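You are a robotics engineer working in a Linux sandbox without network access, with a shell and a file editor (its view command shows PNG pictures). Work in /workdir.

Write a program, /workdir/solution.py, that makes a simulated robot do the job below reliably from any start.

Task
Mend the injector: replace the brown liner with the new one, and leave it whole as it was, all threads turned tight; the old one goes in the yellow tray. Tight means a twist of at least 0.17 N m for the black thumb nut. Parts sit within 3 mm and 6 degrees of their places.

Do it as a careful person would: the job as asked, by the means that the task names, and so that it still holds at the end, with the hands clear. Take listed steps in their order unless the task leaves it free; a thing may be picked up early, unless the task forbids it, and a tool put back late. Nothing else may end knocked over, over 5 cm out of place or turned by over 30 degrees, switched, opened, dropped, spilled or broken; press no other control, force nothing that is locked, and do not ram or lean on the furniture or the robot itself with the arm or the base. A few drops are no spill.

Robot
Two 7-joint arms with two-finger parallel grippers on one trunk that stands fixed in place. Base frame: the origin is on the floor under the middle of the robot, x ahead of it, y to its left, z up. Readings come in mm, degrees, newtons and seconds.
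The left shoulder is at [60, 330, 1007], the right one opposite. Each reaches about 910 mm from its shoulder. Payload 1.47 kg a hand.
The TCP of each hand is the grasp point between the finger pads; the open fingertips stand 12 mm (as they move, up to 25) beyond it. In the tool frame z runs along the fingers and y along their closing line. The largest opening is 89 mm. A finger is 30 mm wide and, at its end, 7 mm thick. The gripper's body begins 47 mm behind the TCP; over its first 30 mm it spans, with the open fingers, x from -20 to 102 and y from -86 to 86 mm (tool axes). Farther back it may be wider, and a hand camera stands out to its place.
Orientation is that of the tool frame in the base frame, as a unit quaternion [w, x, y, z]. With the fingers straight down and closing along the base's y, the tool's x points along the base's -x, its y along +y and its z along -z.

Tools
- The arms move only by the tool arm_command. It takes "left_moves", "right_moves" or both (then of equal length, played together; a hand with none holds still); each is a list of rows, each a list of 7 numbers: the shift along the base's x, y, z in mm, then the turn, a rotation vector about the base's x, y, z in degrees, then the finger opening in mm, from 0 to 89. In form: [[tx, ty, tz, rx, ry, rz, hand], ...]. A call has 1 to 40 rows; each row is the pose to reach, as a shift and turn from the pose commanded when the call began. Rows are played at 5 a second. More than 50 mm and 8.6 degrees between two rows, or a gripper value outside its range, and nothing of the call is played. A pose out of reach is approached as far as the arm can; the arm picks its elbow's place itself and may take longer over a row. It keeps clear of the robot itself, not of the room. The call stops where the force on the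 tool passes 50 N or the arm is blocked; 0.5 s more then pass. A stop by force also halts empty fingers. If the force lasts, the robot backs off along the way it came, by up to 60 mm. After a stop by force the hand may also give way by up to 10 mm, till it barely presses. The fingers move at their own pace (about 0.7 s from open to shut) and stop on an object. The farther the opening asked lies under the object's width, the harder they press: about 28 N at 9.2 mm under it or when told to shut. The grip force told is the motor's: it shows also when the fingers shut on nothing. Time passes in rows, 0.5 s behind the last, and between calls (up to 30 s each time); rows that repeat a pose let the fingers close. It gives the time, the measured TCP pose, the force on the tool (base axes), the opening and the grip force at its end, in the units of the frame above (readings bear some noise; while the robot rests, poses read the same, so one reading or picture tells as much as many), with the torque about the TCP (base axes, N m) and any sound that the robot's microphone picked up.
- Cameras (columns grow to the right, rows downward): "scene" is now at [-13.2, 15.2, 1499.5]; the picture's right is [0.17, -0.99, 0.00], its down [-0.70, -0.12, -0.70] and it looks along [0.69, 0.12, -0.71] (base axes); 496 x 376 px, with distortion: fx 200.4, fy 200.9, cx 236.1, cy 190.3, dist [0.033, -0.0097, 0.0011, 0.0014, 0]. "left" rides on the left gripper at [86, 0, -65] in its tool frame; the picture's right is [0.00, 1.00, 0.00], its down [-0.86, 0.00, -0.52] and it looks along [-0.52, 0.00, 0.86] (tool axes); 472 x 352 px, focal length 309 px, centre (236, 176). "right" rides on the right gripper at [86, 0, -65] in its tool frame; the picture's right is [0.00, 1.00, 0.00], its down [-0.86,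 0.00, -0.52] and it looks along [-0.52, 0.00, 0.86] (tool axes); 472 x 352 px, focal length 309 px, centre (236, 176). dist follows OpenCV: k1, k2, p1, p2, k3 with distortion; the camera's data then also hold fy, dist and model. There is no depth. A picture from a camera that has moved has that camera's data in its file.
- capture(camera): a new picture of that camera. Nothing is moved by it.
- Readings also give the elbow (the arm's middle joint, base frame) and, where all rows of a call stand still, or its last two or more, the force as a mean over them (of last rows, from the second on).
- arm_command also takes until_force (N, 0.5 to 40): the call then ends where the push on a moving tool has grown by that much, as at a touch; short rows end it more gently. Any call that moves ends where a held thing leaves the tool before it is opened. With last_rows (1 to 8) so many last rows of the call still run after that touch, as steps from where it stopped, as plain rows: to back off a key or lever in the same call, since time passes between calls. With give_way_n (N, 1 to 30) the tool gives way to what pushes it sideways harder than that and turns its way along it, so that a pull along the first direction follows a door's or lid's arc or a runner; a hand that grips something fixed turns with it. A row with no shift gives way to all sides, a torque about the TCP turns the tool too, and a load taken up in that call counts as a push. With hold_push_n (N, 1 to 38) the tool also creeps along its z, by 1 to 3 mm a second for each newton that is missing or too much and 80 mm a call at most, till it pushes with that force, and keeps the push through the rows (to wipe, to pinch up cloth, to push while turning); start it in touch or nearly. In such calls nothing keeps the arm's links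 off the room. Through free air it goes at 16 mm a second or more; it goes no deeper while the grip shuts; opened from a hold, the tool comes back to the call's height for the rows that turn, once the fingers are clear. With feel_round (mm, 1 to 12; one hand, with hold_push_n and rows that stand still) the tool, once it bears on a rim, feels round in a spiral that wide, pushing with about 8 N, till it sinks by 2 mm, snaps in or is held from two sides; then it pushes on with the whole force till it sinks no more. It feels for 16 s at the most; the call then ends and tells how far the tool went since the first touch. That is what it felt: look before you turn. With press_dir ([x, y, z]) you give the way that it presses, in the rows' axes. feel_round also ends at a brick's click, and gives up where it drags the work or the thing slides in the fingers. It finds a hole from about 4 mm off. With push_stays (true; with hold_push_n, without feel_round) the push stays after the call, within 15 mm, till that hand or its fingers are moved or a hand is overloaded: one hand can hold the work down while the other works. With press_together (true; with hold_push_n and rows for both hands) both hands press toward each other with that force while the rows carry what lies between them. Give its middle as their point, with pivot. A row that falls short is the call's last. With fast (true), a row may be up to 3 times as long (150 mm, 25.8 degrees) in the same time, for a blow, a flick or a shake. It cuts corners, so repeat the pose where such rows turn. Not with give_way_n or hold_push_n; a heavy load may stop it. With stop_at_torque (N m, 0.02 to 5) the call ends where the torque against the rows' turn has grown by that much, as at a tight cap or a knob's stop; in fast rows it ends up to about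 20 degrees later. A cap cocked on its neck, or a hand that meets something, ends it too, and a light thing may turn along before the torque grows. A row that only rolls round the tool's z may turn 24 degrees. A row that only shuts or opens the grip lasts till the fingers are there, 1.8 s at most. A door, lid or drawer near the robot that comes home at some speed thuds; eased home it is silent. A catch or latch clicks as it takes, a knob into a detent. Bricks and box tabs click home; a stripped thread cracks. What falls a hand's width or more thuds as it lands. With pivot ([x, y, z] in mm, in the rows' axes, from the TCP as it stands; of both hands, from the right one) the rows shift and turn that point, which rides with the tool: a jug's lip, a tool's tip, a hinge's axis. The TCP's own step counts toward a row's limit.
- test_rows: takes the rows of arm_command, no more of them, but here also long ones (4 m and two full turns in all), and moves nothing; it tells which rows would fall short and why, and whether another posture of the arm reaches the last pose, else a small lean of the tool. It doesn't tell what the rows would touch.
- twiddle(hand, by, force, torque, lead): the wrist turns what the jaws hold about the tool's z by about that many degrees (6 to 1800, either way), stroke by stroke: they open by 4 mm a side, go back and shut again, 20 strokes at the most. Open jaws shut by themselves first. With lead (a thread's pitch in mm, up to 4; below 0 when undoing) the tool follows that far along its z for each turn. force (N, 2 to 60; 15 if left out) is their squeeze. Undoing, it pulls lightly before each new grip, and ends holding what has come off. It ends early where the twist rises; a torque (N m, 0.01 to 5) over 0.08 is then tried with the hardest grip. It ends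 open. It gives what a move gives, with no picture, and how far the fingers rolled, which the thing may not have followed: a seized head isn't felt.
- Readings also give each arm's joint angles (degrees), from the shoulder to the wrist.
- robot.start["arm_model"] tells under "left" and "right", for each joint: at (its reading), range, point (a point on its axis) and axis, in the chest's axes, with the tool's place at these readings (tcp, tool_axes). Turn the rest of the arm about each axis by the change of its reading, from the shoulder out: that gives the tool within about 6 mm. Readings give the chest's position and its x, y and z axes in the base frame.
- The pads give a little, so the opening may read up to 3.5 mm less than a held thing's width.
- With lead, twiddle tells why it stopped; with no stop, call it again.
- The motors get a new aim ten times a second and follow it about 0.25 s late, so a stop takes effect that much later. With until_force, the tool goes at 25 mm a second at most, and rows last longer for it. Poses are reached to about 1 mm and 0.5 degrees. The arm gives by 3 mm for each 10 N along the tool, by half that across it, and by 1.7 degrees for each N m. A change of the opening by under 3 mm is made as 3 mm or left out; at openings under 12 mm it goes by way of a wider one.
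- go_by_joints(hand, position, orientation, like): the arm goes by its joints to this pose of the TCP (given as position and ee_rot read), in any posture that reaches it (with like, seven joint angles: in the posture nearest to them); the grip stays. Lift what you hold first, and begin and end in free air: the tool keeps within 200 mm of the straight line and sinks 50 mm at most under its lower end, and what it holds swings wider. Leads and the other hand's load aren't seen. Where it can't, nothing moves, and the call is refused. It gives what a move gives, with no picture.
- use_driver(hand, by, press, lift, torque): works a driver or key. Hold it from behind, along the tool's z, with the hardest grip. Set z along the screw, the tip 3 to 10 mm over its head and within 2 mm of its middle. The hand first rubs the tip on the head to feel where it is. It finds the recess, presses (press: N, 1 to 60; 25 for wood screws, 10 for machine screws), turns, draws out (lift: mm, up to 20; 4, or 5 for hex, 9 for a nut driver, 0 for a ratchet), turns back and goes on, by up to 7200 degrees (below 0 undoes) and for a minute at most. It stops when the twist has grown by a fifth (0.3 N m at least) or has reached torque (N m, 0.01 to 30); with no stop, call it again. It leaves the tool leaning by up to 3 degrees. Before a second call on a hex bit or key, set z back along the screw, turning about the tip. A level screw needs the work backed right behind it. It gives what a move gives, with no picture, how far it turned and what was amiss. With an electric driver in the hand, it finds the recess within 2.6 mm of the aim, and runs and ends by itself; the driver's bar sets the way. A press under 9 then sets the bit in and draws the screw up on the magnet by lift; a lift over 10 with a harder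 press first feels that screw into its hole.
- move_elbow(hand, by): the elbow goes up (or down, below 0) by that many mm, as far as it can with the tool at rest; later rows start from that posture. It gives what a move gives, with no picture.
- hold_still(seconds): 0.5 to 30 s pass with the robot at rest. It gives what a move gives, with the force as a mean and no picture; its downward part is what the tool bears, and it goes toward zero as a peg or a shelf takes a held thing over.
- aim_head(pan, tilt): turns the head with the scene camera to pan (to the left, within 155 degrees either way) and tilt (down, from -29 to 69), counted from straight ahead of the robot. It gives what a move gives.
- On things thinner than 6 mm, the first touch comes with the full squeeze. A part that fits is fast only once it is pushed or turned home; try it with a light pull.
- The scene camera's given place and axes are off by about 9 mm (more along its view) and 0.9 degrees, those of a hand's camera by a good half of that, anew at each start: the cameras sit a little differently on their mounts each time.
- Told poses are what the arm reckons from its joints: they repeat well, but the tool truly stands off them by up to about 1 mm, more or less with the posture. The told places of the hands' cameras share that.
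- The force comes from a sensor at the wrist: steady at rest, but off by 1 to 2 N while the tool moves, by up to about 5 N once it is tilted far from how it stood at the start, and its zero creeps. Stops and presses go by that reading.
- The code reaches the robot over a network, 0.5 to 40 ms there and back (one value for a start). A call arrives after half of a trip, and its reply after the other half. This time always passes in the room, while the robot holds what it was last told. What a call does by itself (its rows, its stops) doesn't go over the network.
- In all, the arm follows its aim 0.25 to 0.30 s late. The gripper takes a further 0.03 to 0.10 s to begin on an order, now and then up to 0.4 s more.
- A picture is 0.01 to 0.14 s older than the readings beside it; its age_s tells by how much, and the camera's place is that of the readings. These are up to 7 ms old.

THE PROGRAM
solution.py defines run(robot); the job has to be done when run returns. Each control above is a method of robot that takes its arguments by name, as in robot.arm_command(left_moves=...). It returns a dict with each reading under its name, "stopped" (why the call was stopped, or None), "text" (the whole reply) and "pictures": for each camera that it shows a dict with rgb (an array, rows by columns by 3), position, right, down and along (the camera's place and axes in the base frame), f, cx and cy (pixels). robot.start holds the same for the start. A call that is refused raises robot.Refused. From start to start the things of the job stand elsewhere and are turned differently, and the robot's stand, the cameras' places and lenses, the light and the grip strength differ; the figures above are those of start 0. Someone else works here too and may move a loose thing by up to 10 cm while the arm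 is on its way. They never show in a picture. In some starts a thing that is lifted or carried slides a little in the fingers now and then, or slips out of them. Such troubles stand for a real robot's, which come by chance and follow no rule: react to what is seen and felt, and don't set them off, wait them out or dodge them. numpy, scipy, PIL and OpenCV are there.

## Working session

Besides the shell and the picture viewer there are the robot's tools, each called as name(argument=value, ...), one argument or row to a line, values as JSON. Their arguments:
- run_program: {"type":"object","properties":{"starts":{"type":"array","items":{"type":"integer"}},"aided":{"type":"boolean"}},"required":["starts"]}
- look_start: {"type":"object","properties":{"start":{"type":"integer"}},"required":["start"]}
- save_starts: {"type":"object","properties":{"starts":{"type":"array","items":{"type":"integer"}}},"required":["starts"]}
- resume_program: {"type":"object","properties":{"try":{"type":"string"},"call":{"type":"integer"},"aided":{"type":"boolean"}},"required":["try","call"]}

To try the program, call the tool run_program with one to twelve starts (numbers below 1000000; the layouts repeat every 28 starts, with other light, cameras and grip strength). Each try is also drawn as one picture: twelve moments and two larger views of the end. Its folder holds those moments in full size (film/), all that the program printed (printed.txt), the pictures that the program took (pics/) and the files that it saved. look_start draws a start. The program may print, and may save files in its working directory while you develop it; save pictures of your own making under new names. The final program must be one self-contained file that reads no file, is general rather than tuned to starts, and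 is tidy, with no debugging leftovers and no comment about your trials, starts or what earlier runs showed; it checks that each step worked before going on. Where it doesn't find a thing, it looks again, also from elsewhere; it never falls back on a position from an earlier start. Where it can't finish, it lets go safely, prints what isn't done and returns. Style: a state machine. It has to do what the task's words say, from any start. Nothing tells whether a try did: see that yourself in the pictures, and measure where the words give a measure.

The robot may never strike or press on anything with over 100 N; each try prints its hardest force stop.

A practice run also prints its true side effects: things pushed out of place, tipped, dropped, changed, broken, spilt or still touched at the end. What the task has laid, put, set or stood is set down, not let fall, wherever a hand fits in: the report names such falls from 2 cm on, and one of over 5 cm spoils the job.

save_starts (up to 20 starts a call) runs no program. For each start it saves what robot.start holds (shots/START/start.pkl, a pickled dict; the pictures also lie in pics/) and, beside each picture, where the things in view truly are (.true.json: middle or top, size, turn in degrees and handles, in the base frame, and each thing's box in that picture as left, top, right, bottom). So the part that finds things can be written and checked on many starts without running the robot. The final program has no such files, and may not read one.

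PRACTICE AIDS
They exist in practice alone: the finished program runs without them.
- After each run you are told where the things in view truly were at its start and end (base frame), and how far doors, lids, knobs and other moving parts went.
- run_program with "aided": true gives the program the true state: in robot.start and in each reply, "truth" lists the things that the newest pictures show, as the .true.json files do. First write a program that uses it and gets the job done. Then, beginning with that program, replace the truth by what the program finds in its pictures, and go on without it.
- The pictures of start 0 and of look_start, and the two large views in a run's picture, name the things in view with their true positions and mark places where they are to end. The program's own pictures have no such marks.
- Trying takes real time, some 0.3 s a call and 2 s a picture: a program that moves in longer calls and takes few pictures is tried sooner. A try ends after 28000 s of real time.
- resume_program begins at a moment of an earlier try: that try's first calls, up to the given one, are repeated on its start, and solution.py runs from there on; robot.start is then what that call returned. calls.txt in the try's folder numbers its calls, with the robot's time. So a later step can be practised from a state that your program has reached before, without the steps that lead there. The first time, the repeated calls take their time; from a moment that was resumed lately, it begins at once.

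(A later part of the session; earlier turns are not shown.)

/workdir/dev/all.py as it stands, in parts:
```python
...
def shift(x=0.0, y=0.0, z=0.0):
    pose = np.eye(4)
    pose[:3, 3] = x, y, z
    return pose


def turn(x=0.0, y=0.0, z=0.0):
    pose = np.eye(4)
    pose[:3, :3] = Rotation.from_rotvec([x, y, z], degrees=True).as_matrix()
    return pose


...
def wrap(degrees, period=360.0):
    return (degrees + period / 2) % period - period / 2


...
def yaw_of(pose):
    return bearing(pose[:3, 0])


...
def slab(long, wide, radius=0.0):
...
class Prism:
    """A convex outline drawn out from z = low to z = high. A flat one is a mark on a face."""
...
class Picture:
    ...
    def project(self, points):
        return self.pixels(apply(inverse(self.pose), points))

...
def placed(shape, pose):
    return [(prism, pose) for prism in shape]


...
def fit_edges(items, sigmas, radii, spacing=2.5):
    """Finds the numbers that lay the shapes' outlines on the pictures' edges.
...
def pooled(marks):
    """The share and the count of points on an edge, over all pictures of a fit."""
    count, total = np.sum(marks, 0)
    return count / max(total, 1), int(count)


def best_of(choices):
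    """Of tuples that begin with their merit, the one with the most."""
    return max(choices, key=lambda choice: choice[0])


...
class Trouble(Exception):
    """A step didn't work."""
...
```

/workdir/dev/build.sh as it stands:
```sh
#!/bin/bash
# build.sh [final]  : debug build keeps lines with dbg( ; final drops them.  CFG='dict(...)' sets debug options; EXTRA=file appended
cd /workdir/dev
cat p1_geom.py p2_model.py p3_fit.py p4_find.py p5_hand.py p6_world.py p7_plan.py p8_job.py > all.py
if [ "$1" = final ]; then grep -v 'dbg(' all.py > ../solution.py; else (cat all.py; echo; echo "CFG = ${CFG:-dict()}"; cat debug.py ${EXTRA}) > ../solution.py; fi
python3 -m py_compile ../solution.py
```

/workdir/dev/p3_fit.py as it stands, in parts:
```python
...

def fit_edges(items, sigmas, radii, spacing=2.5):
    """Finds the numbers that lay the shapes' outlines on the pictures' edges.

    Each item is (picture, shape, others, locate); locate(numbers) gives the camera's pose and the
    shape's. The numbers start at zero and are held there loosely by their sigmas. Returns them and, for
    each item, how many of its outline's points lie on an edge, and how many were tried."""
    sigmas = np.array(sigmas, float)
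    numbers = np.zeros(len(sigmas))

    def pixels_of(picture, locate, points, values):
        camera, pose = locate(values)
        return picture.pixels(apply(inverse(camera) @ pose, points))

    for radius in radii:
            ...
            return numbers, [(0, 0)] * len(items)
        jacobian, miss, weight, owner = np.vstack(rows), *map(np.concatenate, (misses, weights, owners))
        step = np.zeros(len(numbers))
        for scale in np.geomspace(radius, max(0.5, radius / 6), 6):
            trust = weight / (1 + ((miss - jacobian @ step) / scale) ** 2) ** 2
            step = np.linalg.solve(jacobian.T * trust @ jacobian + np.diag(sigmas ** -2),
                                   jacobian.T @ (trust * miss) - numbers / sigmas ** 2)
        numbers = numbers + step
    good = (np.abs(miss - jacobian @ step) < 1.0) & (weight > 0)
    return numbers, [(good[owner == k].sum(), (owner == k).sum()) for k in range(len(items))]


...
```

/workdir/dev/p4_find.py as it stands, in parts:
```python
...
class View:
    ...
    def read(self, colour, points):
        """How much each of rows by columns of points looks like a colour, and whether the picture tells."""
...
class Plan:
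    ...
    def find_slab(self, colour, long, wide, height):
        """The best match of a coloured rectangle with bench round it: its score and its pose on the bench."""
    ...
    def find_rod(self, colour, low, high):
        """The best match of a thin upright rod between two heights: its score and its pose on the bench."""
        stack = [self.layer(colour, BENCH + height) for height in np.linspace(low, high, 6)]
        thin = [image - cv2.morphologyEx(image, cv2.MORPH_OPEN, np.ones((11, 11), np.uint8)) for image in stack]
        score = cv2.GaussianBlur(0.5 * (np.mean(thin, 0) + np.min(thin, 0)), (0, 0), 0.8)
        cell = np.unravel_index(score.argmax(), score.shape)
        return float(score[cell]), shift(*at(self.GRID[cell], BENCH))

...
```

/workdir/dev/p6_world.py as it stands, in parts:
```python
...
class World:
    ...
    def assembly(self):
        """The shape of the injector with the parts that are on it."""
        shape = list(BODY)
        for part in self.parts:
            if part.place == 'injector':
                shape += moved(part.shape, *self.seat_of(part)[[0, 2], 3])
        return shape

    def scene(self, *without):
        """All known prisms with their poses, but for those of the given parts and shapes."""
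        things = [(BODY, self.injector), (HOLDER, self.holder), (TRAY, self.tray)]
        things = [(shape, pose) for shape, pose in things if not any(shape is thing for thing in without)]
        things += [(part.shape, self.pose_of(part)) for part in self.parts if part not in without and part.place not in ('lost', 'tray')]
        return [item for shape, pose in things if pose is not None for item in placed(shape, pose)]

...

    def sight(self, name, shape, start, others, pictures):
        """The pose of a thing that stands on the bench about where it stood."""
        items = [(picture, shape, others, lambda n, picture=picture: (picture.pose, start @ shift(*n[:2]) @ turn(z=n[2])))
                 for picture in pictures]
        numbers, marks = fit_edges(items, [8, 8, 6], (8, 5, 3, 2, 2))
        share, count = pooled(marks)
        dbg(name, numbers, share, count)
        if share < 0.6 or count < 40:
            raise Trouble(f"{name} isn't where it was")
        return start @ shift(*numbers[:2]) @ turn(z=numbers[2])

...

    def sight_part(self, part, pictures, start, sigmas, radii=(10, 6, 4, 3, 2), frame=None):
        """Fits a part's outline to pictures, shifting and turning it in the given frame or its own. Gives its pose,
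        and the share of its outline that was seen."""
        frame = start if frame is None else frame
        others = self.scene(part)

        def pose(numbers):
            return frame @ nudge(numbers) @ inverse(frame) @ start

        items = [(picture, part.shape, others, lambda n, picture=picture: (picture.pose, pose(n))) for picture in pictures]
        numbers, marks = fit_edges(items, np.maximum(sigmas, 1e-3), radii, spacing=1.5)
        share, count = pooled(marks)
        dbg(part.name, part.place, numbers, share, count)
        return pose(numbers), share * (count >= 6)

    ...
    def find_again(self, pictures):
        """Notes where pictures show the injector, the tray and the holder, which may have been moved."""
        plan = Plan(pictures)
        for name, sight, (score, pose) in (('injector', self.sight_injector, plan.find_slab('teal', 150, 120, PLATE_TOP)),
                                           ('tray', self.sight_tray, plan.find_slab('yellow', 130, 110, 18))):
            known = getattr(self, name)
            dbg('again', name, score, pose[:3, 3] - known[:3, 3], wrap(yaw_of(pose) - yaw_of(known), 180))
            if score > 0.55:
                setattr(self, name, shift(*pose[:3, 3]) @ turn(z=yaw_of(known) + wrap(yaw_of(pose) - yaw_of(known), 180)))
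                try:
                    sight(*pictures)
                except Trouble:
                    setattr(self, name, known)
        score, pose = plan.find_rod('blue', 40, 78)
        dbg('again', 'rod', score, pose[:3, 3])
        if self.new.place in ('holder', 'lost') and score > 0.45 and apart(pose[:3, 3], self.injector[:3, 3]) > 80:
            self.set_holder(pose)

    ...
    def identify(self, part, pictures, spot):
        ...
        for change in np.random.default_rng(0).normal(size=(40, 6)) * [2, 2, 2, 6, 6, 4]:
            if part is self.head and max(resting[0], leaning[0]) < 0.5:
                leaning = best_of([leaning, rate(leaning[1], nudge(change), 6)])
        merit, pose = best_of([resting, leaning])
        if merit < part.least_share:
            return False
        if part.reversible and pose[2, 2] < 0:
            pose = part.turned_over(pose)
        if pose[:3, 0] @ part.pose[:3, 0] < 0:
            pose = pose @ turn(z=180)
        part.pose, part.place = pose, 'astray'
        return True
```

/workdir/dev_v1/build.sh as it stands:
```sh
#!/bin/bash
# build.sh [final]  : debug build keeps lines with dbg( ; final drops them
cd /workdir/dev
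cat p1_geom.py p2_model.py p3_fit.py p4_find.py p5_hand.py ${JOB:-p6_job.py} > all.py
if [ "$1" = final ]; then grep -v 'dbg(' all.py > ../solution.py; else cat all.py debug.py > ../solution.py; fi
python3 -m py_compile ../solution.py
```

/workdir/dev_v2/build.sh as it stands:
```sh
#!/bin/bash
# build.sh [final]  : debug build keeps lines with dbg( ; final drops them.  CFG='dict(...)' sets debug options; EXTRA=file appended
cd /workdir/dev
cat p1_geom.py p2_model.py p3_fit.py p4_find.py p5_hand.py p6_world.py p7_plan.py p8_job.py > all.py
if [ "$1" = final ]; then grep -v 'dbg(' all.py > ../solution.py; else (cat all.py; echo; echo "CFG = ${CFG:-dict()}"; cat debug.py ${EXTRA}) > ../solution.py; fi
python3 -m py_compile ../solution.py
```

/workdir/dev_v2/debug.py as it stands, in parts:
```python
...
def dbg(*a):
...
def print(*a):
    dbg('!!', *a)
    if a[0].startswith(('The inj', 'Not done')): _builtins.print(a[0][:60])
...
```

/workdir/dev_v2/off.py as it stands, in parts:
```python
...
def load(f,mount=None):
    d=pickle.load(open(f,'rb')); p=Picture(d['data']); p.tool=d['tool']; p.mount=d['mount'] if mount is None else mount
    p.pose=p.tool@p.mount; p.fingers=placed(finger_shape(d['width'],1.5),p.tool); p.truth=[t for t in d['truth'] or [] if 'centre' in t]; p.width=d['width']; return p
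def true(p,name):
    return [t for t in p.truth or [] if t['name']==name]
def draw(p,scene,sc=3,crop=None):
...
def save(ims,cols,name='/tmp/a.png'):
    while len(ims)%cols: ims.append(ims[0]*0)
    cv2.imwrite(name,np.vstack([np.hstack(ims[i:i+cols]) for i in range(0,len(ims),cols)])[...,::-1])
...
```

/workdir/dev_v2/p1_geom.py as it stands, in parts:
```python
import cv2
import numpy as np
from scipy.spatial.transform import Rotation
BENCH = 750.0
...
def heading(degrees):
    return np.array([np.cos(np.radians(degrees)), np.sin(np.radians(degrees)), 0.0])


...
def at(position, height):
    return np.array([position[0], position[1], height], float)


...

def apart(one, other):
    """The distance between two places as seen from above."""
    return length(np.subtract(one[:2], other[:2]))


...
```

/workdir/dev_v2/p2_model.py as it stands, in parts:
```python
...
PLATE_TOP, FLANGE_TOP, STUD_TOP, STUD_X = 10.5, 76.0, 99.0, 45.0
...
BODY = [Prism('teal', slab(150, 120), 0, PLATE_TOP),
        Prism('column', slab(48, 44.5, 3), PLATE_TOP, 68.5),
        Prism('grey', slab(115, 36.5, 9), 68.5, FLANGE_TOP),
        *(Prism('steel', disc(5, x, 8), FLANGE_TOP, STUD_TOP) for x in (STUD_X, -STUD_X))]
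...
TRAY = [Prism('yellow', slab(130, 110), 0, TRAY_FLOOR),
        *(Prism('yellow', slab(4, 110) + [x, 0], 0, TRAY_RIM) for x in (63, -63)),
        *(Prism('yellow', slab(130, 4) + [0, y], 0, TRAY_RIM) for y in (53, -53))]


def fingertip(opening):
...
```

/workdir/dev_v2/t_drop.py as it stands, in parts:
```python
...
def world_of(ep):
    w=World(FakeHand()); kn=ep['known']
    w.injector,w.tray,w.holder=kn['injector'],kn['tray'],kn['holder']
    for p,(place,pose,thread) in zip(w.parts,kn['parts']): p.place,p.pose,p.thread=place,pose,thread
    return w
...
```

```bash
cd /workdir/dev; python3 - <<'E'
def sub(f,a,b):
    s=open(f).read(); assert s.count(a)==1,(f,a,s.count(a)); open(f,'w').write(s.replace(a,b))
sub('p2_model.py',"""for y in (53, -53))]
""","""for y in (53, -53))]
TRAY_OUTSIDE = [Prism('yellow', slab(121, 101, 8), 0, 20.5), Prism('yellow', slab(130, 110, 9), 20.5, 23)]
""")
s=open('p6_world.py').read()
a=s.index("    def sight(self, name"); b=s.index("    def sight_part(")
s=s[:a]+'''    def sight(self, name, shape, others, pictures, known, guesses):
        """The pose of a thing that stands on the bench about where it stood or, if that fits clearly better, about where
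        it is guessed to be."""
        fits = []
        for start in (known, *guesses):
            def pose(numbers):
                return start @ shift(*numbers[:2]) @ turn(z=numbers[2])

            items = [(picture, shape, others, lambda n, picture=picture: (picture.pose, pose(n))) for picture in pictures]
            numbers, marks = fit_edges(items, [8, 8, 6], (8, 5, 3, 2, 2))
            share, count = pooled(marks)
            dbg(name, pose(numbers)[:3, 3] - known[:3, 3], wrap(yaw_of(pose(numbers)) - yaw_of(known)), share, count)
            fits.append((share * (count >= 40) if start is known else share * (count >= 100) - 0.1, pose(numbers)))
        merit, pose = best_of(fits)
        if merit < 0.6:
            raise Trouble(f"{name} isn't where it was")
        return pose @ turn(z=180) if pose[:3, 0] @ known[:3, 0] < 0 else pose

    def sight_injector(self, *pictures, guesses=()):
        others = self.scene(BODY, *(part for part in self.parts if part.place == 'injector'))
        self.injector = self.sight('the injector', self.assembly(), others, pictures, self.injector, guesses)

    def sight_tray(self, *pictures, guesses=()):
        self.tray = self.sight('the tray', TRAY_OUTSIDE, self.scene(TRAY), pictures, self.tray, guesses)

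'''+s[b:]
a=s.index("        for name, sight, (score, pose) in (('injector'"); b=s.index("        score, pose = plan.find_rod('blue', 40, 78)\n        dbg('again'")
s=s[:a]+'''        for sight, known, (score, pose) in ((self.sight_injector, self.injector, plan.find_slab('teal', 150, 120, PLATE_TOP)),
                                            (self.sight_tray, self.tray, plan.find_slab('yellow', 130, 110, 18))):
            if score > 0.55:
                with suppress(Trouble):
                    sight(*pictures, guesses=[pose @ turn(z=wrap(yaw_of(known) - yaw_of(pose) - wrap(yaw_of(known) - yaw_of(pose) - quarter, 180)))
                                              for quarter in (0, 90)])
'''+s[b:]
open('p6_world.py','w').write(s)
E
grep -n "def find_again" -A14 p6_world.py
```

```text
159:    def find_again(self, pictures):
160-        """Notes where pictures show the injector, the tray and the holder, which may have been moved."""
161-        plan = Plan(pictures)
162-        for sight, known, (score, pose) in ((self.sight_injector, self.injector, plan.find_slab('teal', 150, 120, PLATE_TOP)),
163-                                            (self.sight_tray, self.tray, plan.find_slab('yellow', 130, 110, 18))):
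164-            if score > 0.55:
165-                with suppress(Trouble):
166-                    sight(*pictures, guesses=[pose @ turn(z=wrap(yaw_of(known) - yaw_of(pose) - wrap(yaw_of(known) - yaw_of(pose) - quarter, 180)))
167-                                              for quarter in (0, 90)])
168-        score, pose = plan.find_rod('blue', 40, 78)
169-        dbg('again', 'rod', score, pose[:3, 3])
170-        if self.new.place in ('holder', 'lost') and score > 0.45 and apart(pose[:3, 3], self.injector[:3, 3]) > 80:
171-            self.set_holder(pose)
172-
173-    def lies_in_tray(self, part, pictures):
```

```bash
cd /workdir/dev; python3 - <<'E'
def sub(f,a,b):
    s=open(f).read(); assert s.count(a)==1,(f,a,s.count(a)); open(f,'w').write(s.replace(a,b))
s=open('p6_world.py').read()
a=s.index("        for sight, known, (score, pose) in"); b=s.index("        score, pose = plan.find_rod('blue', 40, 78)\n        dbg('again'")
s=s[:a]+'''        for sight, (score, pose) in ((self.sight_injector, plan.find_slab('teal', 150, 120, PLATE_TOP)),
                                     (self.sight_tray, plan.find_slab('yellow', 130, 110, 18))):
            if score > 0.55:
                with suppress(Trouble):
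                    sight(*pictures, guesses=[pose, pose @ turn(z=90)])
'''+s[b:]
open('p6_world.py','w').write(s)
sub('p6_world.py',"        for start in (known, *guesses):\n","        for start in (known, *(aligned(guess, known) for guess in guesses)):\n")
sub('p6_world.py',"        return pose @ turn(z=180) if pose[:3, 0] @ known[:3, 0] < 0 else pose\n","        return pose\n")
sub('p6_world.py',"""        if pose[:3, 0] @ part.pose[:3, 0] < 0:
            pose = pose @ turn(z=180)
        part.pose, part.place = pose, 'astray'
""","""        part.pose, part.place = aligned(pose, part.pose), 'astray'
""")
sub('p1_geom.py','''def apart(one''','''def aligned(pose, other):
    """Of a pose and its half turn, the one whose x is nearer to the other's."""
    return pose @ turn(z=180) if pose[:3, 0] @ other[:3, 0] < 0 else pose


def apart(one''')
sub('p1_geom.py',"import cv2\n","from contextlib import suppress\n\nimport cv2\n")
E
cat > t_again.py <<'E'
exec(open('/workdir/dev/t_lean.py').read().rsplit("if __name__",1)[0])
import re
rng=np.random.default_rng(int(sys.argv[1])); cases=[]
for d in sorted(glob.glob('/workdir/runs/02[034]_start*')):
    vs=sorted({int(m) for m in re.findall(r'v(\d+)\] again injector',open(d+'/log.txt').read())})
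    cases+=[(d,v) for v in vs[:2]]
cases=cases[int(sys.argv[1])::2]+[('/workdir/runs/024_start97',44)]
def err(a,b): return '%3.0f/%3.0f'%(apart(a[:3,3],b[:3,3]),wrap(yaw_of(a)-yaw_of(b),180))
for d,v in cases[-24:]:
    kn=pickle.load(open(d+'/v%03d.pkl'%v,'rb'))['known']; pics=[load(d+'/v%03d.pkl'%k) for k in range(v-3,v+1)]
    t=[t for k in range(3) for t in true(load(d+'/v%03d.pkl'%k),'yellow tray')][-1]; T=shift(*at(t['centre'],BENCH))@turn(z=t['yaw']+90)
    out=d[-11:]+' v%d d%.0f'%(v,apart(T[:3,3],pics[0].tool[:3,3]))
    for off in (0,70):
        w=world_of(dict(known=kn)); w.hand.pose=pics[-1].tool; I=w.injector
        w.tray=shift(*off*heading(rng.uniform(0,360)))@T; w.injector=shift(*off*heading(rng.uniform(0,360)))@I
        w.find_again(pics); out+=' | tray '+err(w.tray,T)+' inj '+err(w.injector,I)
    print(out,flush=True)
E
export OMP_NUM_THREADS=1; (timeout 560 python3 t_again.py 0 > /tmp/g0.txt 2>&1 & timeout 560 python3 t_again.py 1 > /tmp/g1.txt 2>&1; wait); cat /tmp/g0.txt /tmp/g1.txt
```

```text
023_start63 v34 d260 | tray   1/  0 inj   0/  0 | tray   1/  1 inj   0/  0
023_start65 v25 d218 | tray   1/ -1 inj   0/ -0 | tray   1/ -1 inj   0/ -0
Traceback (most recent call last):
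  File "/workdir/dev/t_again.py", line 11, in <module>
    t=[t for k in range(3) for t in true(load(d+'/v%03d.pkl'%k),'yellow tray')][-1]; T=shift(*at(t['centre'],BENCH))@turn(z=t['yaw']+90)
      ~~~~~~~~~~~~~~~~~~~~~~~~~~~~~~~~~~~~~~~~~~~~~~~~~~~~~~~~~~~~~~~~~~~~~~~~~^^^^
IndexError: list index out of range
023_start63 v17 d141 | tray   0/  0 inj   1/  0 | tray   0/  0 inj   1/  0
023_start65 v17 d241 | tray   1/ -1 inj   0/ -0 | tray   1/ -1 inj   0/ -0
Traceback (most recent call last):
  File "/workdir/dev/t_again.py", line 11, in <module>
    t=[t for k in range(3) for t in true(load(d+'/v%03d.pkl'%k),'yellow tray')][-1]; T=shift(*at(t['centre'],BENCH))@turn(z=t['yaw']+90)
      ~~~~~~~~~~~~~~~~~~~~~~~~~~~~~~~~~~~~~~~~~~~~~~~~~~~~~~~~~~~~~~~~~~~~~~~~~^^^^
IndexError: list index out of range
```

```bash
cd /workdir/dev; python3 - <<'E'
s=open('t_again.py').read()
s=s.replace("t=[t for k in range(3) for t in true(load(d+'/v%03d.pkl'%k),'yellow tray')][-1]","t=[t for k in range(11) for t in load(d+'/v%03d.pkl'%k).truth if t['name']=='yellow tray'] or [dict(centre=kn['tray'][:3,3],yaw=yaw_of(kn['tray'])-90)]; t=t[0]")
open('t_again.py','w').write(s)
E
export OMP_NUM_THREADS=1; (timeout 560 python3 t_again.py 0 > /tmp/g0.txt 2>&1 & timeout 560 python3 t_again.py 1 > /tmp/g1.txt 2>&1; wait); cat /tmp/g0.txt /tmp/g1.txt
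```

```text
023_start63 v34 d260 | tray   1/  0 inj   0/  0 | tray   1/  1 inj   0/  0
023_start65 v25 d218 | tray   1/ -1 inj   0/ -0 | tray   1/ -1 inj   0/ -0
023_start70 v43 d271 | tray   2/ -1 inj   0/  0 | tray   2/ -1 inj   0/  0
023_start84 v40 d261 | tray   1/ -0 inj   0/ -0 | tray   1/ -0 inj   0/ -0
023_start86 v41 d301 | tray   2/ -0 inj   1/ -0 | tray   2/ -0 inj   1/ -0
023_start87 v40 d241 | tray   1/  1 inj   1/ -0 | tray   1/  1 inj   1/ -0
023_start90 v40 d353 | tray   3/  1 inj   0/  0 | tray  70/  0 inj   0/  0
023_start92 v40 d277 | tray   2/ -1 inj   1/ -0 | tray   2/ -1 inj   1/ -0
023_start94 v44 d232 | tray   1/  0 inj   0/  0 | tray   1/  0 inj   0/  0
023_start97 v25 d264 | tray   3/ -1 inj   0/  0 | tray   3/ -1 inj   0/  0
023_start99 v40 d382 | tray   0/  0 inj   0/  0 | tray  70/  0 inj   0/  0
024_start61 v21 d243 | tray   2/ -0 inj   1/  0 | tray   2/ -0 inj   1/  0
024_start63 v40 d296 | tray   3/  0 inj   1/  0 | tray   3/  0 inj   1/  0
024_start65 v25 d313 | tray   1/ -0 inj   0/  0 | tray   1/ -0 inj   0/  0
024_start70 v43 d266 | tray   2/ -0 inj   0/  0 | tray   2/ -0 inj   0/  0
024_start84 v40 d236 | tray   3/ -0 inj   0/ -0 | tray   3/ -0 inj   0/ -0
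024_start86 v25 d226 | tray   1/ -0 inj   0/ -0 | tray   1/ -0 inj   0/ -0
024_start87 v25 d358 | tray   0/  1 inj   0/  0 | tray   0/  1 inj   0/  0
024_start90 v40 d207 | tray   1/  0 inj   1/  0 | tray   1/  1 inj   1/  0
024_start92 v25 d441 | tray   0/  0 inj   1/ -0 | tray  70/  0 inj   1/ -0
024_start94 v40 d235 | tray   2/  0 inj   1/  0 | tray   2/  0 inj   1/  0
024_start97 v25 d363 | tray   2/ -0 inj   0/ -0 | tray   2/ -0 inj   0/ -0
024_start99 v21 d213 | tray   2/  1 inj   0/  0 | tray   2/  1 inj   0/  0
024_start97 v44 d88 | tray   1/ -0 inj   0/  0 | tray  70/  0 inj  70/  0
023_start63 v17 d141 | tray   0/  0 inj   1/  0 | tray   0/  0 inj   1/  0
023_start65 v17 d241 | tray   1/ -1 inj   0/ -0 | tray   1/ -1 inj   0/ -0
023_start70 v20 d395 | tray   4/ -1 inj   1/  0 | tray  70/  0 inj   1/  0
023_start84 v17 d380 | tray   0/  0 inj   2/  0 | tray  70/  0 inj   2/  0
023_start86 v17 d197 | tray   2/ -1 inj   0/ -0 | tray   2/ -1 inj   0/ -0
023_start87 v17 d319 | tray   1/  0 inj   1/ -0 | tray   1/  0 inj   1/ -0
023_start90 v17 d347 | tray   3/  1 inj   0/  0 | tray  70/  0 inj   0/  0
023_start92 v17 d301 | tray   1/ -1 inj   1/  0 | tray   1/ -1 inj   1/  0
023_start94 v17 d307 | tray   1/  0 inj   1/ -0 | tray   1/  0 inj   1/ -0
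023_start97 v17 d264 | tray   2/ -1 inj   0/ -0 | tray   2/ -1 inj   0/ -0
023_start99 v17 d347 | tray   2/  1 inj   1/ -0 | tray  70/  0 inj   1/ -0
024_start61 v17 d348 | tray   2/ -0 inj   0/ -0 | tray   2/ -0 inj   0/ -0
024_start63 v17 d392 | tray   3/  0 inj   1/  0 | tray  70/  0 inj   1/  0
024_start65 v17 d263 | tray   0/ -0 inj   0/  0 | tray   0/ -0 inj   0/  0
024_start70 v20 d369 | tray   4/ -0 inj   0/ -0 | tray   4/ -1 inj   0/ -0
024_start84 v17 d429 | tray   0/  0 inj   1/ -0 | tray  70/  0 inj   1/ -0
024_start86 v17 d181 | tray   2/ -0 inj   1/ -0 | tray   2/ -0 inj   1/ -0
024_start87 v17 d339 | tray   1/ -0 inj   1/ -0 | tray   1/ -0 inj   1/ -0
024_start90 v17 d273 | tray   1/  0 inj   1/  0 | tray   1/  0 inj   1/  0
024_start92 v17 d303 | tray   1/  0 inj   1/  0 | tray   1/  0 inj   1/  0
024_start94 v17 d304 | tray   1/  0 inj   1/  0 | tray   1/  0 inj   1/ -0
024_start97 v17 d405 | tray   1/ -1 inj   1/ -0 | tray   1/ -1 inj   1/ -0
024_start99 v17 d267 | tray   2/  0 inj   0/ -0 | tray   2/  0 inj   0/ -0
024_start97 v44 d88 | tray   1/ -0 inj   0/  0 | tray  70/  0 inj  70/  0
```

```bash
cd /workdir/dev; cat > t_again2.py <<'E'
exec(open('/workdir/dev/t_lean.py').read().rsplit("if __name__",1)[0])
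def dbg(*a):
    if a[0]=='the tray': print(*a)
d='/workdir/runs/024_start97'; T=shift(584,-238,750)@turn(z=-25)
for v in (44,49):
    kn=pickle.load(open(d+'/v%03d.pkl'%v,'rb'))['known']; pics=[load(d+'/v%03d.pkl'%k) for k in range(v-3,v+1)]
    w=world_of(dict(known=kn)); w.hand.pose=pics[-1].tool; w.tray=shift(50,50)@T; w.find_again(pics); print(pics[0].tool[:3,3])
    for p in pics:
        w.tray=T
        try: w.sight_tray(p)
        except Trouble: pass
ims=[]
for p in pics:
    c=p.project(T[:3,3]); x,y=np.clip(c,[110,110],[362,242]).astype(int)
    ims.append(draw(p,placed(TRAY_OUTSIDE,T),6,(x-110,y-110,x+110,y+110))[::2,::2])
save(ims,2)
E
python3 t_again2.py
```

```text
the tray [ 2.46 -4.13  0.  ] -0.9406159319946994 0.07289719626168224 39
the tray [-50.55 -50.43   0.  ] -0.2565084157206172 0.6819923371647509 356
the tray [-46.61 -63.58   0.  ] -90.5187558013615 0.3469387755102041 170
[ 534.6 -165.7  944.7]
the tray [-1.49 -0.28  0.  ] -0.3565570519042467 0.7955801104972375 144
the tray [-0.16 -0.75  0.  ] -0.3986818062119255 0.989247311827957 92
the tray [0.21 0.13 0.  ] -0.9737947718261921 0.8849557522123894 100
the tray [-0.23  1.85  0.  ] -0.6126392161028775 0.9185185185185185 124
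the tray [0.01 1.97 0.  ] -0.38637572714134194 0.09664694280078895 49
the tray [-50.02 -49.83   0.  ] -0.3926236797788647 0.6116504854368932 315
the tray [-45.69 -61.36   0.  ] -90.62687345025459 0.2721774193548387 135
[ 511.8 -185.2  946. ]
the tray [-0.37  1.96  0.  ] -0.6386633478136332 0.7666666666666667 138
the tray [0.12 0.28 0.  ] -0.36022016071140683 0.989010989010989 90
the tray [-0.24 -1.17  0.  ] -0.40506824672678476 0.963963963963964 107
the tray [-1.1   0.41  0.  ] -0.1345110314010185 0.7938931297709924 104
```

```bash
cd /workdir/dev; python3 - <<'E'
def sub(f,a,b):
    s=open(f).read(); assert s.count(a)==1,(f,a,s.count(a)); open(f,'w').write(s.replace(a,b))
sub('p3_fit.py',"def fit_edges(items, sigmas, radii, spacing=2.5):","def fit_edges(items, sigmas, radii, spacing=2.5, leeway=1.0):")
sub('p3_fit.py',"jacobian @ step) < 1.0) &","jacobian @ step) < leeway) &")
sub('p3_fit.py',"how many of its outline's points lie on an edge, and how many were tried.","how many of its outline's points lie within the leeway (pixels) of an edge, and how many were tried.")
sub('p6_world.py',"fit_edges(items, [8, 8, 6], (8, 5, 3, 2, 2))","fit_edges(items, [8, 8, 6], (8, 5, 3, 2, 2), leeway=1.0 if len(pictures) == 1 else 1.6)")
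E
python3 t_again2.py | grep -B3 "^\["; sed -i 's/^def err(a,b)/LOG=[]\ndef dbg(*a):\n    if a[0] in ("the tray","the injector"): LOG.append("%s%.2f\/%d"%(a[0][4],a[3],a[4]))\ndef err(a,b)/; s/print(out,flush=True)/print(out,*LOG[len(LOG)\/\/2:],flush=True); LOG.clear()/; s/cases\[-24:\]/cases[-24::2]/' t_again.py; export OMP_NUM_THREADS=1; (timeout 560 python3 t_again.py 0 > /tmp/g0.txt 2>&1 & timeout 560 python3 t_again.py 1 > /tmp/g1.txt 2>&1; wait); cat /tmp/g0.txt /tmp/g1.txt | cut -c10-
```

```text
the tray [ 2.46 -4.13  0.  ] -0.9406159319946994 0.10654205607476636 57
the tray [-50.55 -50.43   0.  ] -0.2565084157206172 0.7854406130268199 410
the tray [-46.61 -63.58   0.  ] -90.5187558013615 0.3816326530612245 187
[ 534.6 -165.7  944.7]
--
the tray [0.01 1.97 0.  ] -0.38637572714134194 0.11637080867850098 59
the tray [-50.02 -49.83   0.  ] -0.3926236797788647 0.8174757281553398 421
the tray [-45.69 -61.36   0.  ] -90.62687345025459 0.3286290322580645 163
[ 511.8 -185.2  946. ]
63 v34 d260 | tray   1/  0 inj   0/  0 | tray   1/  1 inj   0/  0 i0.20/171 i0.96/935 i0.16/156 t0.41/116 t0.93/278 t0.57/162
70 v43 d271 | tray   2/ -1 inj   0/  0 | tray   2/ -1 inj   0/  0 i0.24/212 i0.97/1081 i0.31/308 t0.49/111 t0.92/266 t0.62/165
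86 v41 d301 | tray   2/ -0 inj   1/ -0 | tray   2/ -0 inj   1/ -0 i0.38/354 i0.88/1019 i0.30/342 t0.40/85 t0.52/122 t0.95/247
90 v40 d353 | tray   3/  1 inj   0/  0 | tray   2/  1 inj   0/  0 i0.28/284 i0.97/794 i0.29/210 t0.34/23 t0.70/115 t0.50/75
94 v44 d232 | tray   1/  0 inj   0/  0 | tray   1/  0 inj   0/  0 i0.17/165 i0.97/896 i0.28/233 t0.29/98 t0.94/337 t0.69/243
99 v40 d382 | tray   0/  0 inj   0/  0 | tray  70/  0 inj   0/  0 i0.42/192 i0.99/661 i0.49/319
63 v40 d296 | tray   3/  0 inj   1/  0 | tray   3/  0 inj   1/  0 i0.15/139 i0.98/1042 i0.24/258 t0.32/65 t0.94/180 t0.49/94
70 v43 d266 | tray   2/ -0 inj   0/  0 | tray   2/ -0 inj   0/  0 i0.20/195 i0.83/935 i0.31/330 t0.44/85 t0.90/254 t0.59/160
86 v25 d226 | tray   1/ -0 inj   0/ -0 | tray   1/ -0 inj   0/ -0 i0.32/204 i0.99/866 i0.32/271 t0.48/174 t0.92/336 t0.59/214
90 v40 d207 | tray   1/  0 inj   1/  0 | tray   1/  1 inj   1/  0 i0.39/396 i0.84/977 i0.29/337 t0.15/48 t0.91/363 t0.62/239
94 v40 d235 | tray   2/  0 inj   1/  0 | tray   2/  0 inj   1/  0 i0.43/476 i0.89/919 i0.23/228 t0.28/65 t0.84/290 t0.67/229
99 v21 d213 | tray   2/  1 inj   0/  0 | tray   2/  1 inj   0/  0 i0.37/340 i0.88/909 i0.31/336 t0.26/120 t0.90/304 t0.63/189
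63 v17 d141 | tray   0/  0 inj   1/  0 | tray   0/  0 inj   1/  0 i0.15/122 i0.94/772 i0.25/202 t0.12/63 t0.93/484 t0.52/245
70 v20 d395 | tray   4/ -1 inj   1/  0 | tray  70/  0 inj   1/  0 i0.18/139 i0.99/712 i0.38/239 t0.04/2 t0.64/79 t0.59/71
86 v17 d197 | tray   2/ -1 inj   0/ -0 | tray   2/ -1 inj   0/ -0 i0.33/304 i1.00/793 i0.38/304 t0.35/110 t0.92/382 t0.60/242
90 v17 d347 | tray   3/  1 inj   0/  0 | tray   2/  1 inj   0/ -0 i0.22/188 i0.97/728 i0.36/252 t0.26/45 t0.74/126 t0.55/85
94 v17 d307 | tray   1/  0 inj   1/ -0 | tray   1/  0 inj   1/ -0 i0.18/144 i1.00/660 i0.33/183 t0.28/56 t0.92/183 t0.41/79
99 v17 d347 | tray   2/  1 inj   1/ -0 | tray  14/  3 inj   1/ -0 i0.40/361 i0.99/800 i0.37/273 t0.44/64 t0.72/108 t0.62/78
63 v17 d392 | tray   3/  0 inj   1/  0 | tray  70/  0 inj   1/  0 i0.21/203 i0.99/803 i0.27/217 t0.40/31 t0.88/95 t0.50/62
70 v20 d369 | tray   4/ -0 inj   0/ -0 | tray   4/ -1 inj   0/ -0 i0.36/300 i0.99/849 i0.33/271 t0.42/66 t0.60/84 t0.88/130
86 v17 d181 | tray   2/ -0 inj   1/ -0 | tray   2/ -0 inj   1/ -0 i0.36/223 i0.99/757 i0.35/266 t0.29/110 t0.93/410 t0.61/263
90 v17 d273 | tray   1/  0 inj   1/  0 | tray   1/  0 inj   1/  0 i0.25/260 i0.95/824 i0.32/312 t0.28/65 t0.92/265 t0.61/160
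94 v17 d304 | tray   1/  0 inj   1/  0 | tray   1/  0 inj   1/ -0 i0.21/198 i0.98/792 i0.25/179 t0.19/38 t0.96/215 t0.48/106
99 v17 d267 | tray   2/  0 inj   0/ -0 | tray   2/  0 inj   0/ -0 i0.30/269 i0.87/893 i0.34/330 t0.34/66 t0.89/248 t0.60/174
```

```bash
cd /workdir/dev; ./build.sh final; grep -c "dbg" ../solution.py; python3 -m pyflakes ../solution.py 2>/dev/null; cp ../solution.py ../final_v2.py
```

```text
0
```

run_program(
  starts=[102,103,104,105,106,107,108,109,110,111,112,113],
)

```text
start 102: the program ran to its end; ended at 783 s after 397 calls; force stops 0; side effects: none; picture: runs/025_start102/film.png
truly, at the start (base frame, mm): injector body middle [696.0, 199.0, 799.0], turned -91.0 degrees; new liner middle [758.0, 424.0, 793.0], turned -79.0 degrees; injector head middle [696.0, 199.0, 844.0], turned -91.0 degrees; black thumb nut middle [696.0, 244.0, 846.0], turned -91.0 degrees; black thumb nut middle [695.0, 154.0, 846.0], turned -91.0 degrees; split scrap top [783.0, -25.0, 754.0], turned -92.0 degrees; yellow tray middle [783.0, -25.0, 762.0], turned -92.0 degrees
truly, at the end (base frame, mm): injector body middle [696.0, 200.0, 799.0], turned -91.0 degrees; injector head middle [696.0, 199.0, 844.0], turned -91.0 degrees; black thumb nut middle [696.0, 245.0, 846.0], turned -83.0 degrees; black thumb nut middle [695.0, 155.0, 846.0], turned 18.0 degrees; split scrap top [783.0, -26.0, 754.0], turned -92.0 degrees
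truly, parts that move: vortex cup slides from 0 (shut) to 3 (open) mm: -0 at the start, -0 to -0 on the way, -0 at the end
fit: the new liner isn't seen in its place
The injector is mended.

start 103: the program ran to its end; ended at 676 s after 325 calls; force stops 0; side effects: none; picture: runs/025_start103/film.png
truly, at the start (base frame, mm): injector body middle [575.0, 40.0, 799.0], turned -97.0 degrees; new liner middle [633.0, 271.0, 793.0], turned -96.0 degrees; injector head middle [575.0, 40.0, 844.0], turned -97.0 degrees; black thumb nut middle [581.0, 85.0, 846.0], turned -97.0 degrees; black thumb nut middle [570.0, -5.0, 846.0], turned -97.0 degrees; split scrap top [609.0, -172.0, 754.0], turned -118.0 degrees; liner holder middle [633.0, 271.0, 767.0], turned -96.0 degrees; yellow tray middle [609.0, -172.0, 762.0], turned -118.0 degrees
truly, at the end (base frame, mm): injector body middle [575.0, 41.0, 799.0], turned -97.0 degrees; injector head middle [581.0, 214.0, 763.0], turned -76.0 degrees; black thumb nut middle [630.0, 160.0, 760.0], turned 161.0 degrees; black thumb nut middle [529.0, -81.0, 760.0], turned 78.0 degrees; split scrap top [610.0, -172.0, 754.0], turned -118.0 degrees; liner holder middle [633.0, 271.0, 767.0], turned -96.0 degrees
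fit: it slipped out of the fingers
search: the head isn't found where the hand can get at it
Not done: the first thumb nut is not in its place; the second thumb nut is not in its place; the head is not in its place; the first thumb nut has not been tightened; the second thumb nut has not been tightened.

start 104: the program ran to its end; ended at 796 s after 389 calls; force stops 0; side effects: none; picture: runs/025_start104/film.png
truly, at the start (base frame, mm): injector body middle [695.0, 62.0, 799.0], turned -59.0 degrees; new liner middle [691.0, 269.0, 793.0], turned -89.0 degrees; injector head middle [695.0, 62.0, 844.0], turned -59.0 degrees; black thumb nut middle [672.0, 101.0, 846.0], turned -59.0 degrees; black thumb nut middle [718.0, 23.0, 846.0], turned -59.0 degrees; split scrap top [631.0, -173.0, 754.0], turned -99.0 degrees; liner holder middle [691.0, 269.0, 767.0], turned -89.0 degrees; yellow tray middle [631.0, -173.0, 762.0], turned -99.0 degrees
truly, at the end (base frame, mm): injector body middle [694.0, 63.0, 799.0], turned -59.0 degrees; injector head middle [695.0, 63.0, 844.0], turned -59.0 degrees; black thumb nut middle [671.0, 101.0, 846.0], turned 82.0 degrees; black thumb nut middle [717.0, 24.0, 846.0], turned 112.0 degrees; brown liner middle [642.0, -179.0, 757.0], turned 64.0 degrees; split scrap top [630.0, -173.0, 754.0], turned -99.0 degrees; liner holder middle [691.0, 269.0, 767.0], turned -89.0 degrees
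The injector is mended.

start 105: the program ran to its end; ended at 762 s after 375 calls; force stops 0; side effects: none; picture: runs/025_start105/film.png
truly, at the start (base frame, mm): injector body middle [544.0, 206.0, 799.0], turned -117.0 degrees; new liner middle [631.0, 357.0, 793.0], turned -87.0 degrees; injector head middle [544.0, 206.0, 844.0], turned -117.0 degrees; black thumb nut middle [564.0, 246.0, 846.0], turned -117.0 degrees; black thumb nut middle [523.0, 166.0, 846.0], turned -117.0 degrees; split scrap top [608.0, -73.0, 754.0], turned -85.0 degrees; liner holder middle [631.0, 357.0, 767.0], turned -87.0 degrees; yellow tray middle [608.0, -73.0, 762.0], turned -85.0 degrees
truly, at the end (base frame, mm): injector body middle [543.0, 207.0, 799.0], turned -117.0 degrees; injector head middle [543.0, 206.0, 844.0], turned -117.0 degrees; black thumb nut middle [564.0, 247.0, 846.0], turned -45.0 degrees; black thumb nut middle [523.0, 167.0, 846.0], turned 54.0 degrees; brown liner middle [623.0, -76.0, 757.0], turned -80.0 degrees; split scrap top [609.0, -74.0, 754.0], turned -85.0 degrees; liner holder middle [631.0, 357.0, 767.0], turned -87.0 degrees
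The injector is mended.

start 106: the program ran to its end; ended at 760 s after 368 calls; force stops 0; side effects: none; picture: runs/025_start106/film.png
truly, at the start (base frame, mm): injector body middle [592.0, 59.0, 799.0], turned -60.0 degrees; new liner middle [613.0, 314.0, 793.0], turned -114.0 degrees; injector head middle [592.0, 59.0, 844.0], turned -60.0 degrees; black thumb nut middle [569.0, 97.0, 846.0], turned -60.0 degrees; black thumb nut middle [614.0, 20.0, 846.0], turned -60.0 degrees; split scrap top [586.0, -159.0, 754.0], turned -98.0 degrees; yellow tray middle [586.0, -159.0, 762.0], turned -98.0 degrees; liner holder middle [613.0, 314.0, 767.0], turned -114.0 degrees
truly, at the end (base frame, mm): injector body middle [592.0, 59.0, 799.0], turned -60.0 degrees; injector head middle [592.0, 60.0, 844.0], turned -60.0 degrees; black thumb nut middle [569.0, 98.0, 846.0], turned 79.0 degrees; black thumb nut middle [614.0, 20.0, 846.0], turned 15.0 degrees; brown liner middle [599.0, -164.0, 757.0], turned 78.0 degrees; split scrap top [586.0, -160.0, 754.0], turned -98.0 degrees; liner holder middle [613.0, 314.0, 767.0], turned -114.0 degrees
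The injector is mended.

start 107: the program ran to its end; ended at 790 s after 384 calls; force stops 0; side effects: none; picture: runs/025_start107/film.png
truly, at the start (base frame, mm): injector body middle [673.0, 123.0, 799.0], turned -123.0 degrees; new liner middle [714.0, 364.0, 793.0], turned -122.0 degrees; injector head middle [673.0, 123.0, 844.0], turned -123.0 degrees; black thumb nut middle [698.0, 161.0, 846.0], turned -123.0 degrees; black thumb nut middle [648.0, 85.0, 846.0], turned -123.0 degrees; split scrap top [740.0, -98.0, 754.0], turned -99.0 degrees; liner holder middle [714.0, 364.0, 767.0], turned -122.0 degrees; yellow tray middle [740.0, -98.0, 762.0], turned -99.0 degrees; injector leaflet middle [976.0, 348.0, 883.0], turned -105.0 degrees
truly, at the end (base frame, mm): injector body middle [673.0, 122.0, 799.0], turned -124.0 degrees; injector head middle [673.0, 122.0, 844.0], turned -124.0 degrees; black thumb nut middle [698.0, 159.0, 846.0], turned -69.0 degrees; black thumb nut middle [648.0, 85.0, 846.0], turned -63.0 degrees; split scrap top [740.0, -98.0, 754.0], turned -99.0 degrees; liner holder middle [714.0, 364.0, 767.0], turned -122.0 degrees
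The injector is mended.

start 108: the program ran to its end; ended at 818 s after 407 calls; force stops 0; side effects: none; picture: runs/025_start108/film.png
truly, at the start (base frame, mm): injector body middle [688.0, 10.0, 799.0], turned -86.0 degrees; new liner middle [698.0, 275.0, 793.0], turned -113.0 degrees; injector head middle [688.0, 10.0, 844.0], turned -86.0 degrees; black thumb nut middle [685.0, 55.0, 846.0], turned -86.0 degrees; black thumb nut middle [691.0, -35.0, 846.0], turned -86.0 degrees; split scrap top [672.0, -156.0, 754.0], turned -84.0 degrees; liner holder middle [698.0, 275.0, 767.0], turned -113.0 degrees; yellow tray middle [672.0, -156.0, 762.0], turned -84.0 degrees
truly, at the end (base frame, mm): injector body middle [686.0, 12.0, 799.0], turned -86.0 degrees; injector head middle [686.0, 12.0, 844.0], turned -87.0 degrees; black thumb nut middle [683.0, 57.0, 846.0], turned 66.0 degrees; black thumb nut middle [689.0, -33.0, 846.0], turned -42.0 degrees; brown liner middle [686.0, -147.0, 757.0], turned 94.0 degrees; split scrap top [673.0, -156.0, 754.0], turned -84.0 degrees; liner holder middle [698.0, 275.0, 767.0], turned -113.0 degrees
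truly, parts that move: vortex cup slides from 0 (shut) to 3 (open) mm: -0 at the start, -0 to -0 on the way, -0 at the end
The injector is mended.

start 109: the program ran to its end; ended at 872 s after 432 calls; force stops 0; side effects: none; picture: runs/025_start109/film.png
truly, at the start (base frame, mm): injector body middle [684.0, 111.0, 799.0], turned -104.0 degrees; new liner middle [660.0, 350.0, 793.0], turned -99.0 degrees; injector head middle [684.0, 111.0, 844.0], turned -104.0 degrees; black thumb nut middle [695.0, 155.0, 846.0], turned -104.0 degrees; black thumb nut middle [673.0, 68.0, 846.0], turned -104.0 degrees; split scrap top [624.0, -88.0, 754.0], turned -99.0 degrees; yellow tray middle [624.0, -88.0, 762.0], turned -99.0 degrees
truly, at the end (base frame, mm): injector body middle [684.0, 111.0, 799.0], turned -105.0 degrees; injector head middle [685.0, 111.0, 844.0], turned -105.0 degrees; black thumb nut middle [696.0, 155.0, 846.0], turned 172.0 degrees; black thumb nut middle [673.0, 67.0, 846.0], turned -124.0 degrees; split scrap top [623.0, -88.0, 754.0], turned -99.0 degrees; liner holder middle [659.0, 350.0, 767.0], turned -99.0 degrees
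take: the fingers shut to 6.1 mm instead of 15.7
The injector is mended.

start 110: the program ran to its end; ended at 745 s after 375 calls; force stops 0; side effects: none; picture: runs/025_start110/film.png
truly, at the start (base frame, mm): injector body middle [636.0, 210.0, 799.0], turned -47.0 degrees; new liner middle [626.0, 372.0, 793.0], turned -99.0 degrees; injector head middle [636.0, 210.0, 844.0], turned -47.0 degrees; black thumb nut middle [605.0, 243.0, 846.0], turned -47.0 degrees; black thumb nut middle [666.0, 177.0, 846.0], turned -47.0 degrees; split scrap top [577.0, -82.0, 754.0], turned -93.0 degrees; liner holder middle [626.0, 372.0, 767.0], turned -99.0 degrees; yellow tray middle [577.0, -82.0, 762.0], turned -93.0 degrees
truly, at the end (base frame, mm): injector body middle [635.0, 211.0, 799.0], turned -48.0 degrees; injector head middle [636.0, 212.0, 844.0], turned -47.0 degrees; black thumb nut middle [605.0, 245.0, 846.0], turned 135.0 degrees; black thumb nut middle [666.0, 178.0, 846.0], turned 9.0 degrees; brown liner middle [591.0, -85.0, 757.0], turned 82.0 degrees; split scrap top [577.0, -83.0, 754.0], turned -93.0 degrees; liner holder middle [626.0, 372.0, 767.0], turned -99.0 degrees
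The injector is mended.

start 111: the program ran to its end; ended at 751 s after 362 calls; force stops 0; side effects: none; picture: runs/025_start111/film.png
truly, at the start (base frame, mm): injector body middle [718.0, 211.0, 799.0], turned -102.0 degrees; new liner middle [709.0, 359.0, 793.0], turned -81.0 degrees; injector head middle [718.0, 211.0, 844.0], turned -102.0 degrees; black thumb nut middle [727.0, 255.0, 846.0], turned -102.0 degrees; black thumb nut middle [708.0, 167.0, 846.0], turned -102.0 degrees; split scrap top [679.0, -38.0, 754.0], turned -58.0 degrees; liner holder middle [709.0, 359.0, 767.0], turned -81.0 degrees; yellow tray middle [679.0, -38.0, 762.0], turned -58.0 degrees
truly, at the end (base frame, mm): injector body middle [718.0, 211.0, 799.0], turned -102.0 degrees; injector head middle [718.0, 210.0, 844.0], turned -102.0 degrees; black thumb nut middle [727.0, 255.0, 846.0], turned -8.0 degrees; black thumb nut middle [708.0, 167.0, 846.0], turned -90.0 degrees; brown liner middle [692.0, -35.0, 757.0], turned 104.0 degrees; split scrap top [678.0, -39.0, 754.0], turned -58.0 degrees; liner holder middle [709.0, 359.0, 767.0], turned -81.0 degrees
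The injector is mended.

start 112: the program ran to its end; ended at 776 s after 387 calls; force stops 0; side effects: none; picture: runs/025_start112/film.png
truly, at the start (base frame, mm): injector body middle [670.0, 250.0, 799.0], turned -100.0 degrees; new liner middle [742.0, 424.0, 793.0], turned -76.0 degrees; injector head middle [670.0, 250.0, 844.0], turned -100.0 degrees; black thumb nut middle [678.0, 295.0, 846.0], turned -100.0 degrees; black thumb nut middle [662.0, 206.0, 846.0], turned -100.0 degrees; split scrap top [714.0, 18.0, 754.0], turned -89.0 degrees
truly, at the end (base frame, mm): injector body middle [669.0, 251.0, 799.0], turned -101.0 degrees; injector head middle [669.0, 251.0, 844.0], turned -100.0 degrees; black thumb nut middle [677.0, 296.0, 846.0], turned 11.0 degrees; black thumb nut middle [661.0, 207.0, 846.0], turned -77.0 degrees; split scrap top [714.0, 18.0, 754.0], turned -89.0 degrees
The injector is mended.

start 113: the program ran to its end; ended at 762 s after 388 calls; force stops 0; side effects: none; picture: runs/025_start113/film.png
truly, at the start (base frame, mm): injector body middle [589.0, 226.0, 799.0], turned -63.0 degrees; new liner middle [634.0, 410.0, 793.0], turned -107.0 degrees; injector head middle [589.0, 226.0, 844.0], turned -63.0 degrees; black thumb nut middle [569.0, 266.0, 846.0], turned -63.0 degrees; black thumb nut middle [610.0, 186.0, 846.0], turned -63.0 degrees; split scrap top [609.0, -14.0, 754.0], turned -54.0 degrees; yellow tray middle [609.0, -14.0, 762.0], turned -54.0 degrees
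truly, at the end (base frame, mm): injector body middle [589.0, 226.0, 799.0], turned -63.0 degrees; injector head middle [590.0, 227.0, 844.0], turned -63.0 degrees; black thumb nut middle [569.0, 267.0, 846.0], turned 11.0 degrees; black thumb nut middle [610.0, 186.0, 846.0], turned 98.0 degrees; brown liner middle [617.0, -2.0, 757.0], turned -63.0 degrees; split scrap top [610.0, -14.0, 754.0], turned -54.0 degrees; liner holder middle [633.0, 410.0, 767.0], turned -107.0 degrees
The injector is mended.
```

```bash
cd /workdir/dev; ls ../runs/025_start103/pics | grep png | tr '\n' ' ' | cut -c1-1400; echo; grep -n "slip\|left the tool\|thud" ../runs/025_start103/calls.txt | head; sed -n 225,262p ../runs/025_start103/calls.txt | cut -c1-150
```

```text
000_left.png 000_right.png 000_scene.png 004_left.png 007_left.png 009_left.png 013_left.png 015_left.png 017_left.png 020_left.png 022_left.png 024_left.png 026_left.png 029_left.png 033_left.png 085_left.png 131_left.png 147_left.png 163_left.png 174_left.png 177_left.png 187_left.png 191_left.png 193_left.png 203_left.png 213_left.png 217_left.png 219_left.png 229_left.png 239_left.png 243_left.png 245_left.png 257_left.png 259_left.png 261_left.png 263_left.png 265_left.png 267_left.png 269_left.png 271_left.png 276_left.png 278_left.png 280_left.png 282_left.png 284_left.png 286_left.png 288_left.png 290_left.png 293_left.png 295_left.png 297_left.png 299_left.png 302_left.png 304_left.png 306_left.png 308_left.png 311_left.png 313_left.png 316_left.png 318_left.png 320_left.png 322_left.png 324_left.png 326_left.png 328_left.png 330_left.png 332_left.png 334_left.png 338_left.png 340_left.png 342_left.png 344_left.png 346_left.png 348_left.png 350_left.png 352_left.png 356_left.png 358_left.png 360_left.png 362_left.png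 364_left.png 366_left.png 368_left.png 370_left.png 

225 452.4 s arm_command
226 452.5 s capture
227 454.2 s arm_command
228 454.3 s capture
229 456.0 s arm_command
230 456.1 s capture
231 474.9 s arm_command
232 477.9 s go_by_joints
233 481.7 s arm_command
234 481.7 s capture
235 483.5 s arm_command
236 483.5 s capture
237 485.2 s arm_command
238 485.3 s capture
239 487.0 s arm_command
240 487.1 s capture
241 494.5 s arm_command
242 494.6 s capture
243 496.3 s arm_command
244 496.4 s capture
245 498.1 s arm_command
246 498.1 s capture
247 499.9 s arm_command
248 499.9 s capture
249 508.2 s arm_command
250 508.2 s capture
251 510.0 s arm_command
252 510.0 s capture
253 511.8 s arm_command
254 511.8 s capture
255 513.6 s arm_command
256 513.6 s capture
257 531.1 s arm_command
258 531.2 s capture
259 532.9 s arm_command
260 533.0 s capture
261 534.7 s arm_command
262 534.8 s capture
```

```bash
cd /workdir/runs/025_start103/pics; cat /workdir/dev/mont.py | head -20; python3 /workdir/dev/mont.py /tmp/a.png 4 0.7 0 257_left.png 259_left.png 261_left.png 263_left.png 265_left.png 267_left.png 269_left.png 271_left.png
```

```text
import sys
from PIL import Image, ImageDraw
out=sys.argv[1]; cols=int(sys.argv[2]); sc=float(sys.argv[3]); rot=int(sys.argv[4]); fs=sys.argv[5:]
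ims=[Image.open(f).convert('RGB') for f in fs]
ims=[i.rotate(180) if rot else i for i in ims]
ims=[i.resize((int(i.width*sc),int(i.height*sc)),Image.BICUBIC) for i in ims]
w=max(i.width for i in ims);h=max(i.height for i in ims)
W=Image.new('RGB',(w*cols,h*((len(ims)+cols-1)//cols)))
for k,i in enumerate(ims):
    ImageDraw.Draw(i).text((3,3),fs[k].split('/')[-1],fill=(255,255,0))
    W.paste(i,((k%cols)*w,(k//cols)*h))
W.save(out)
```

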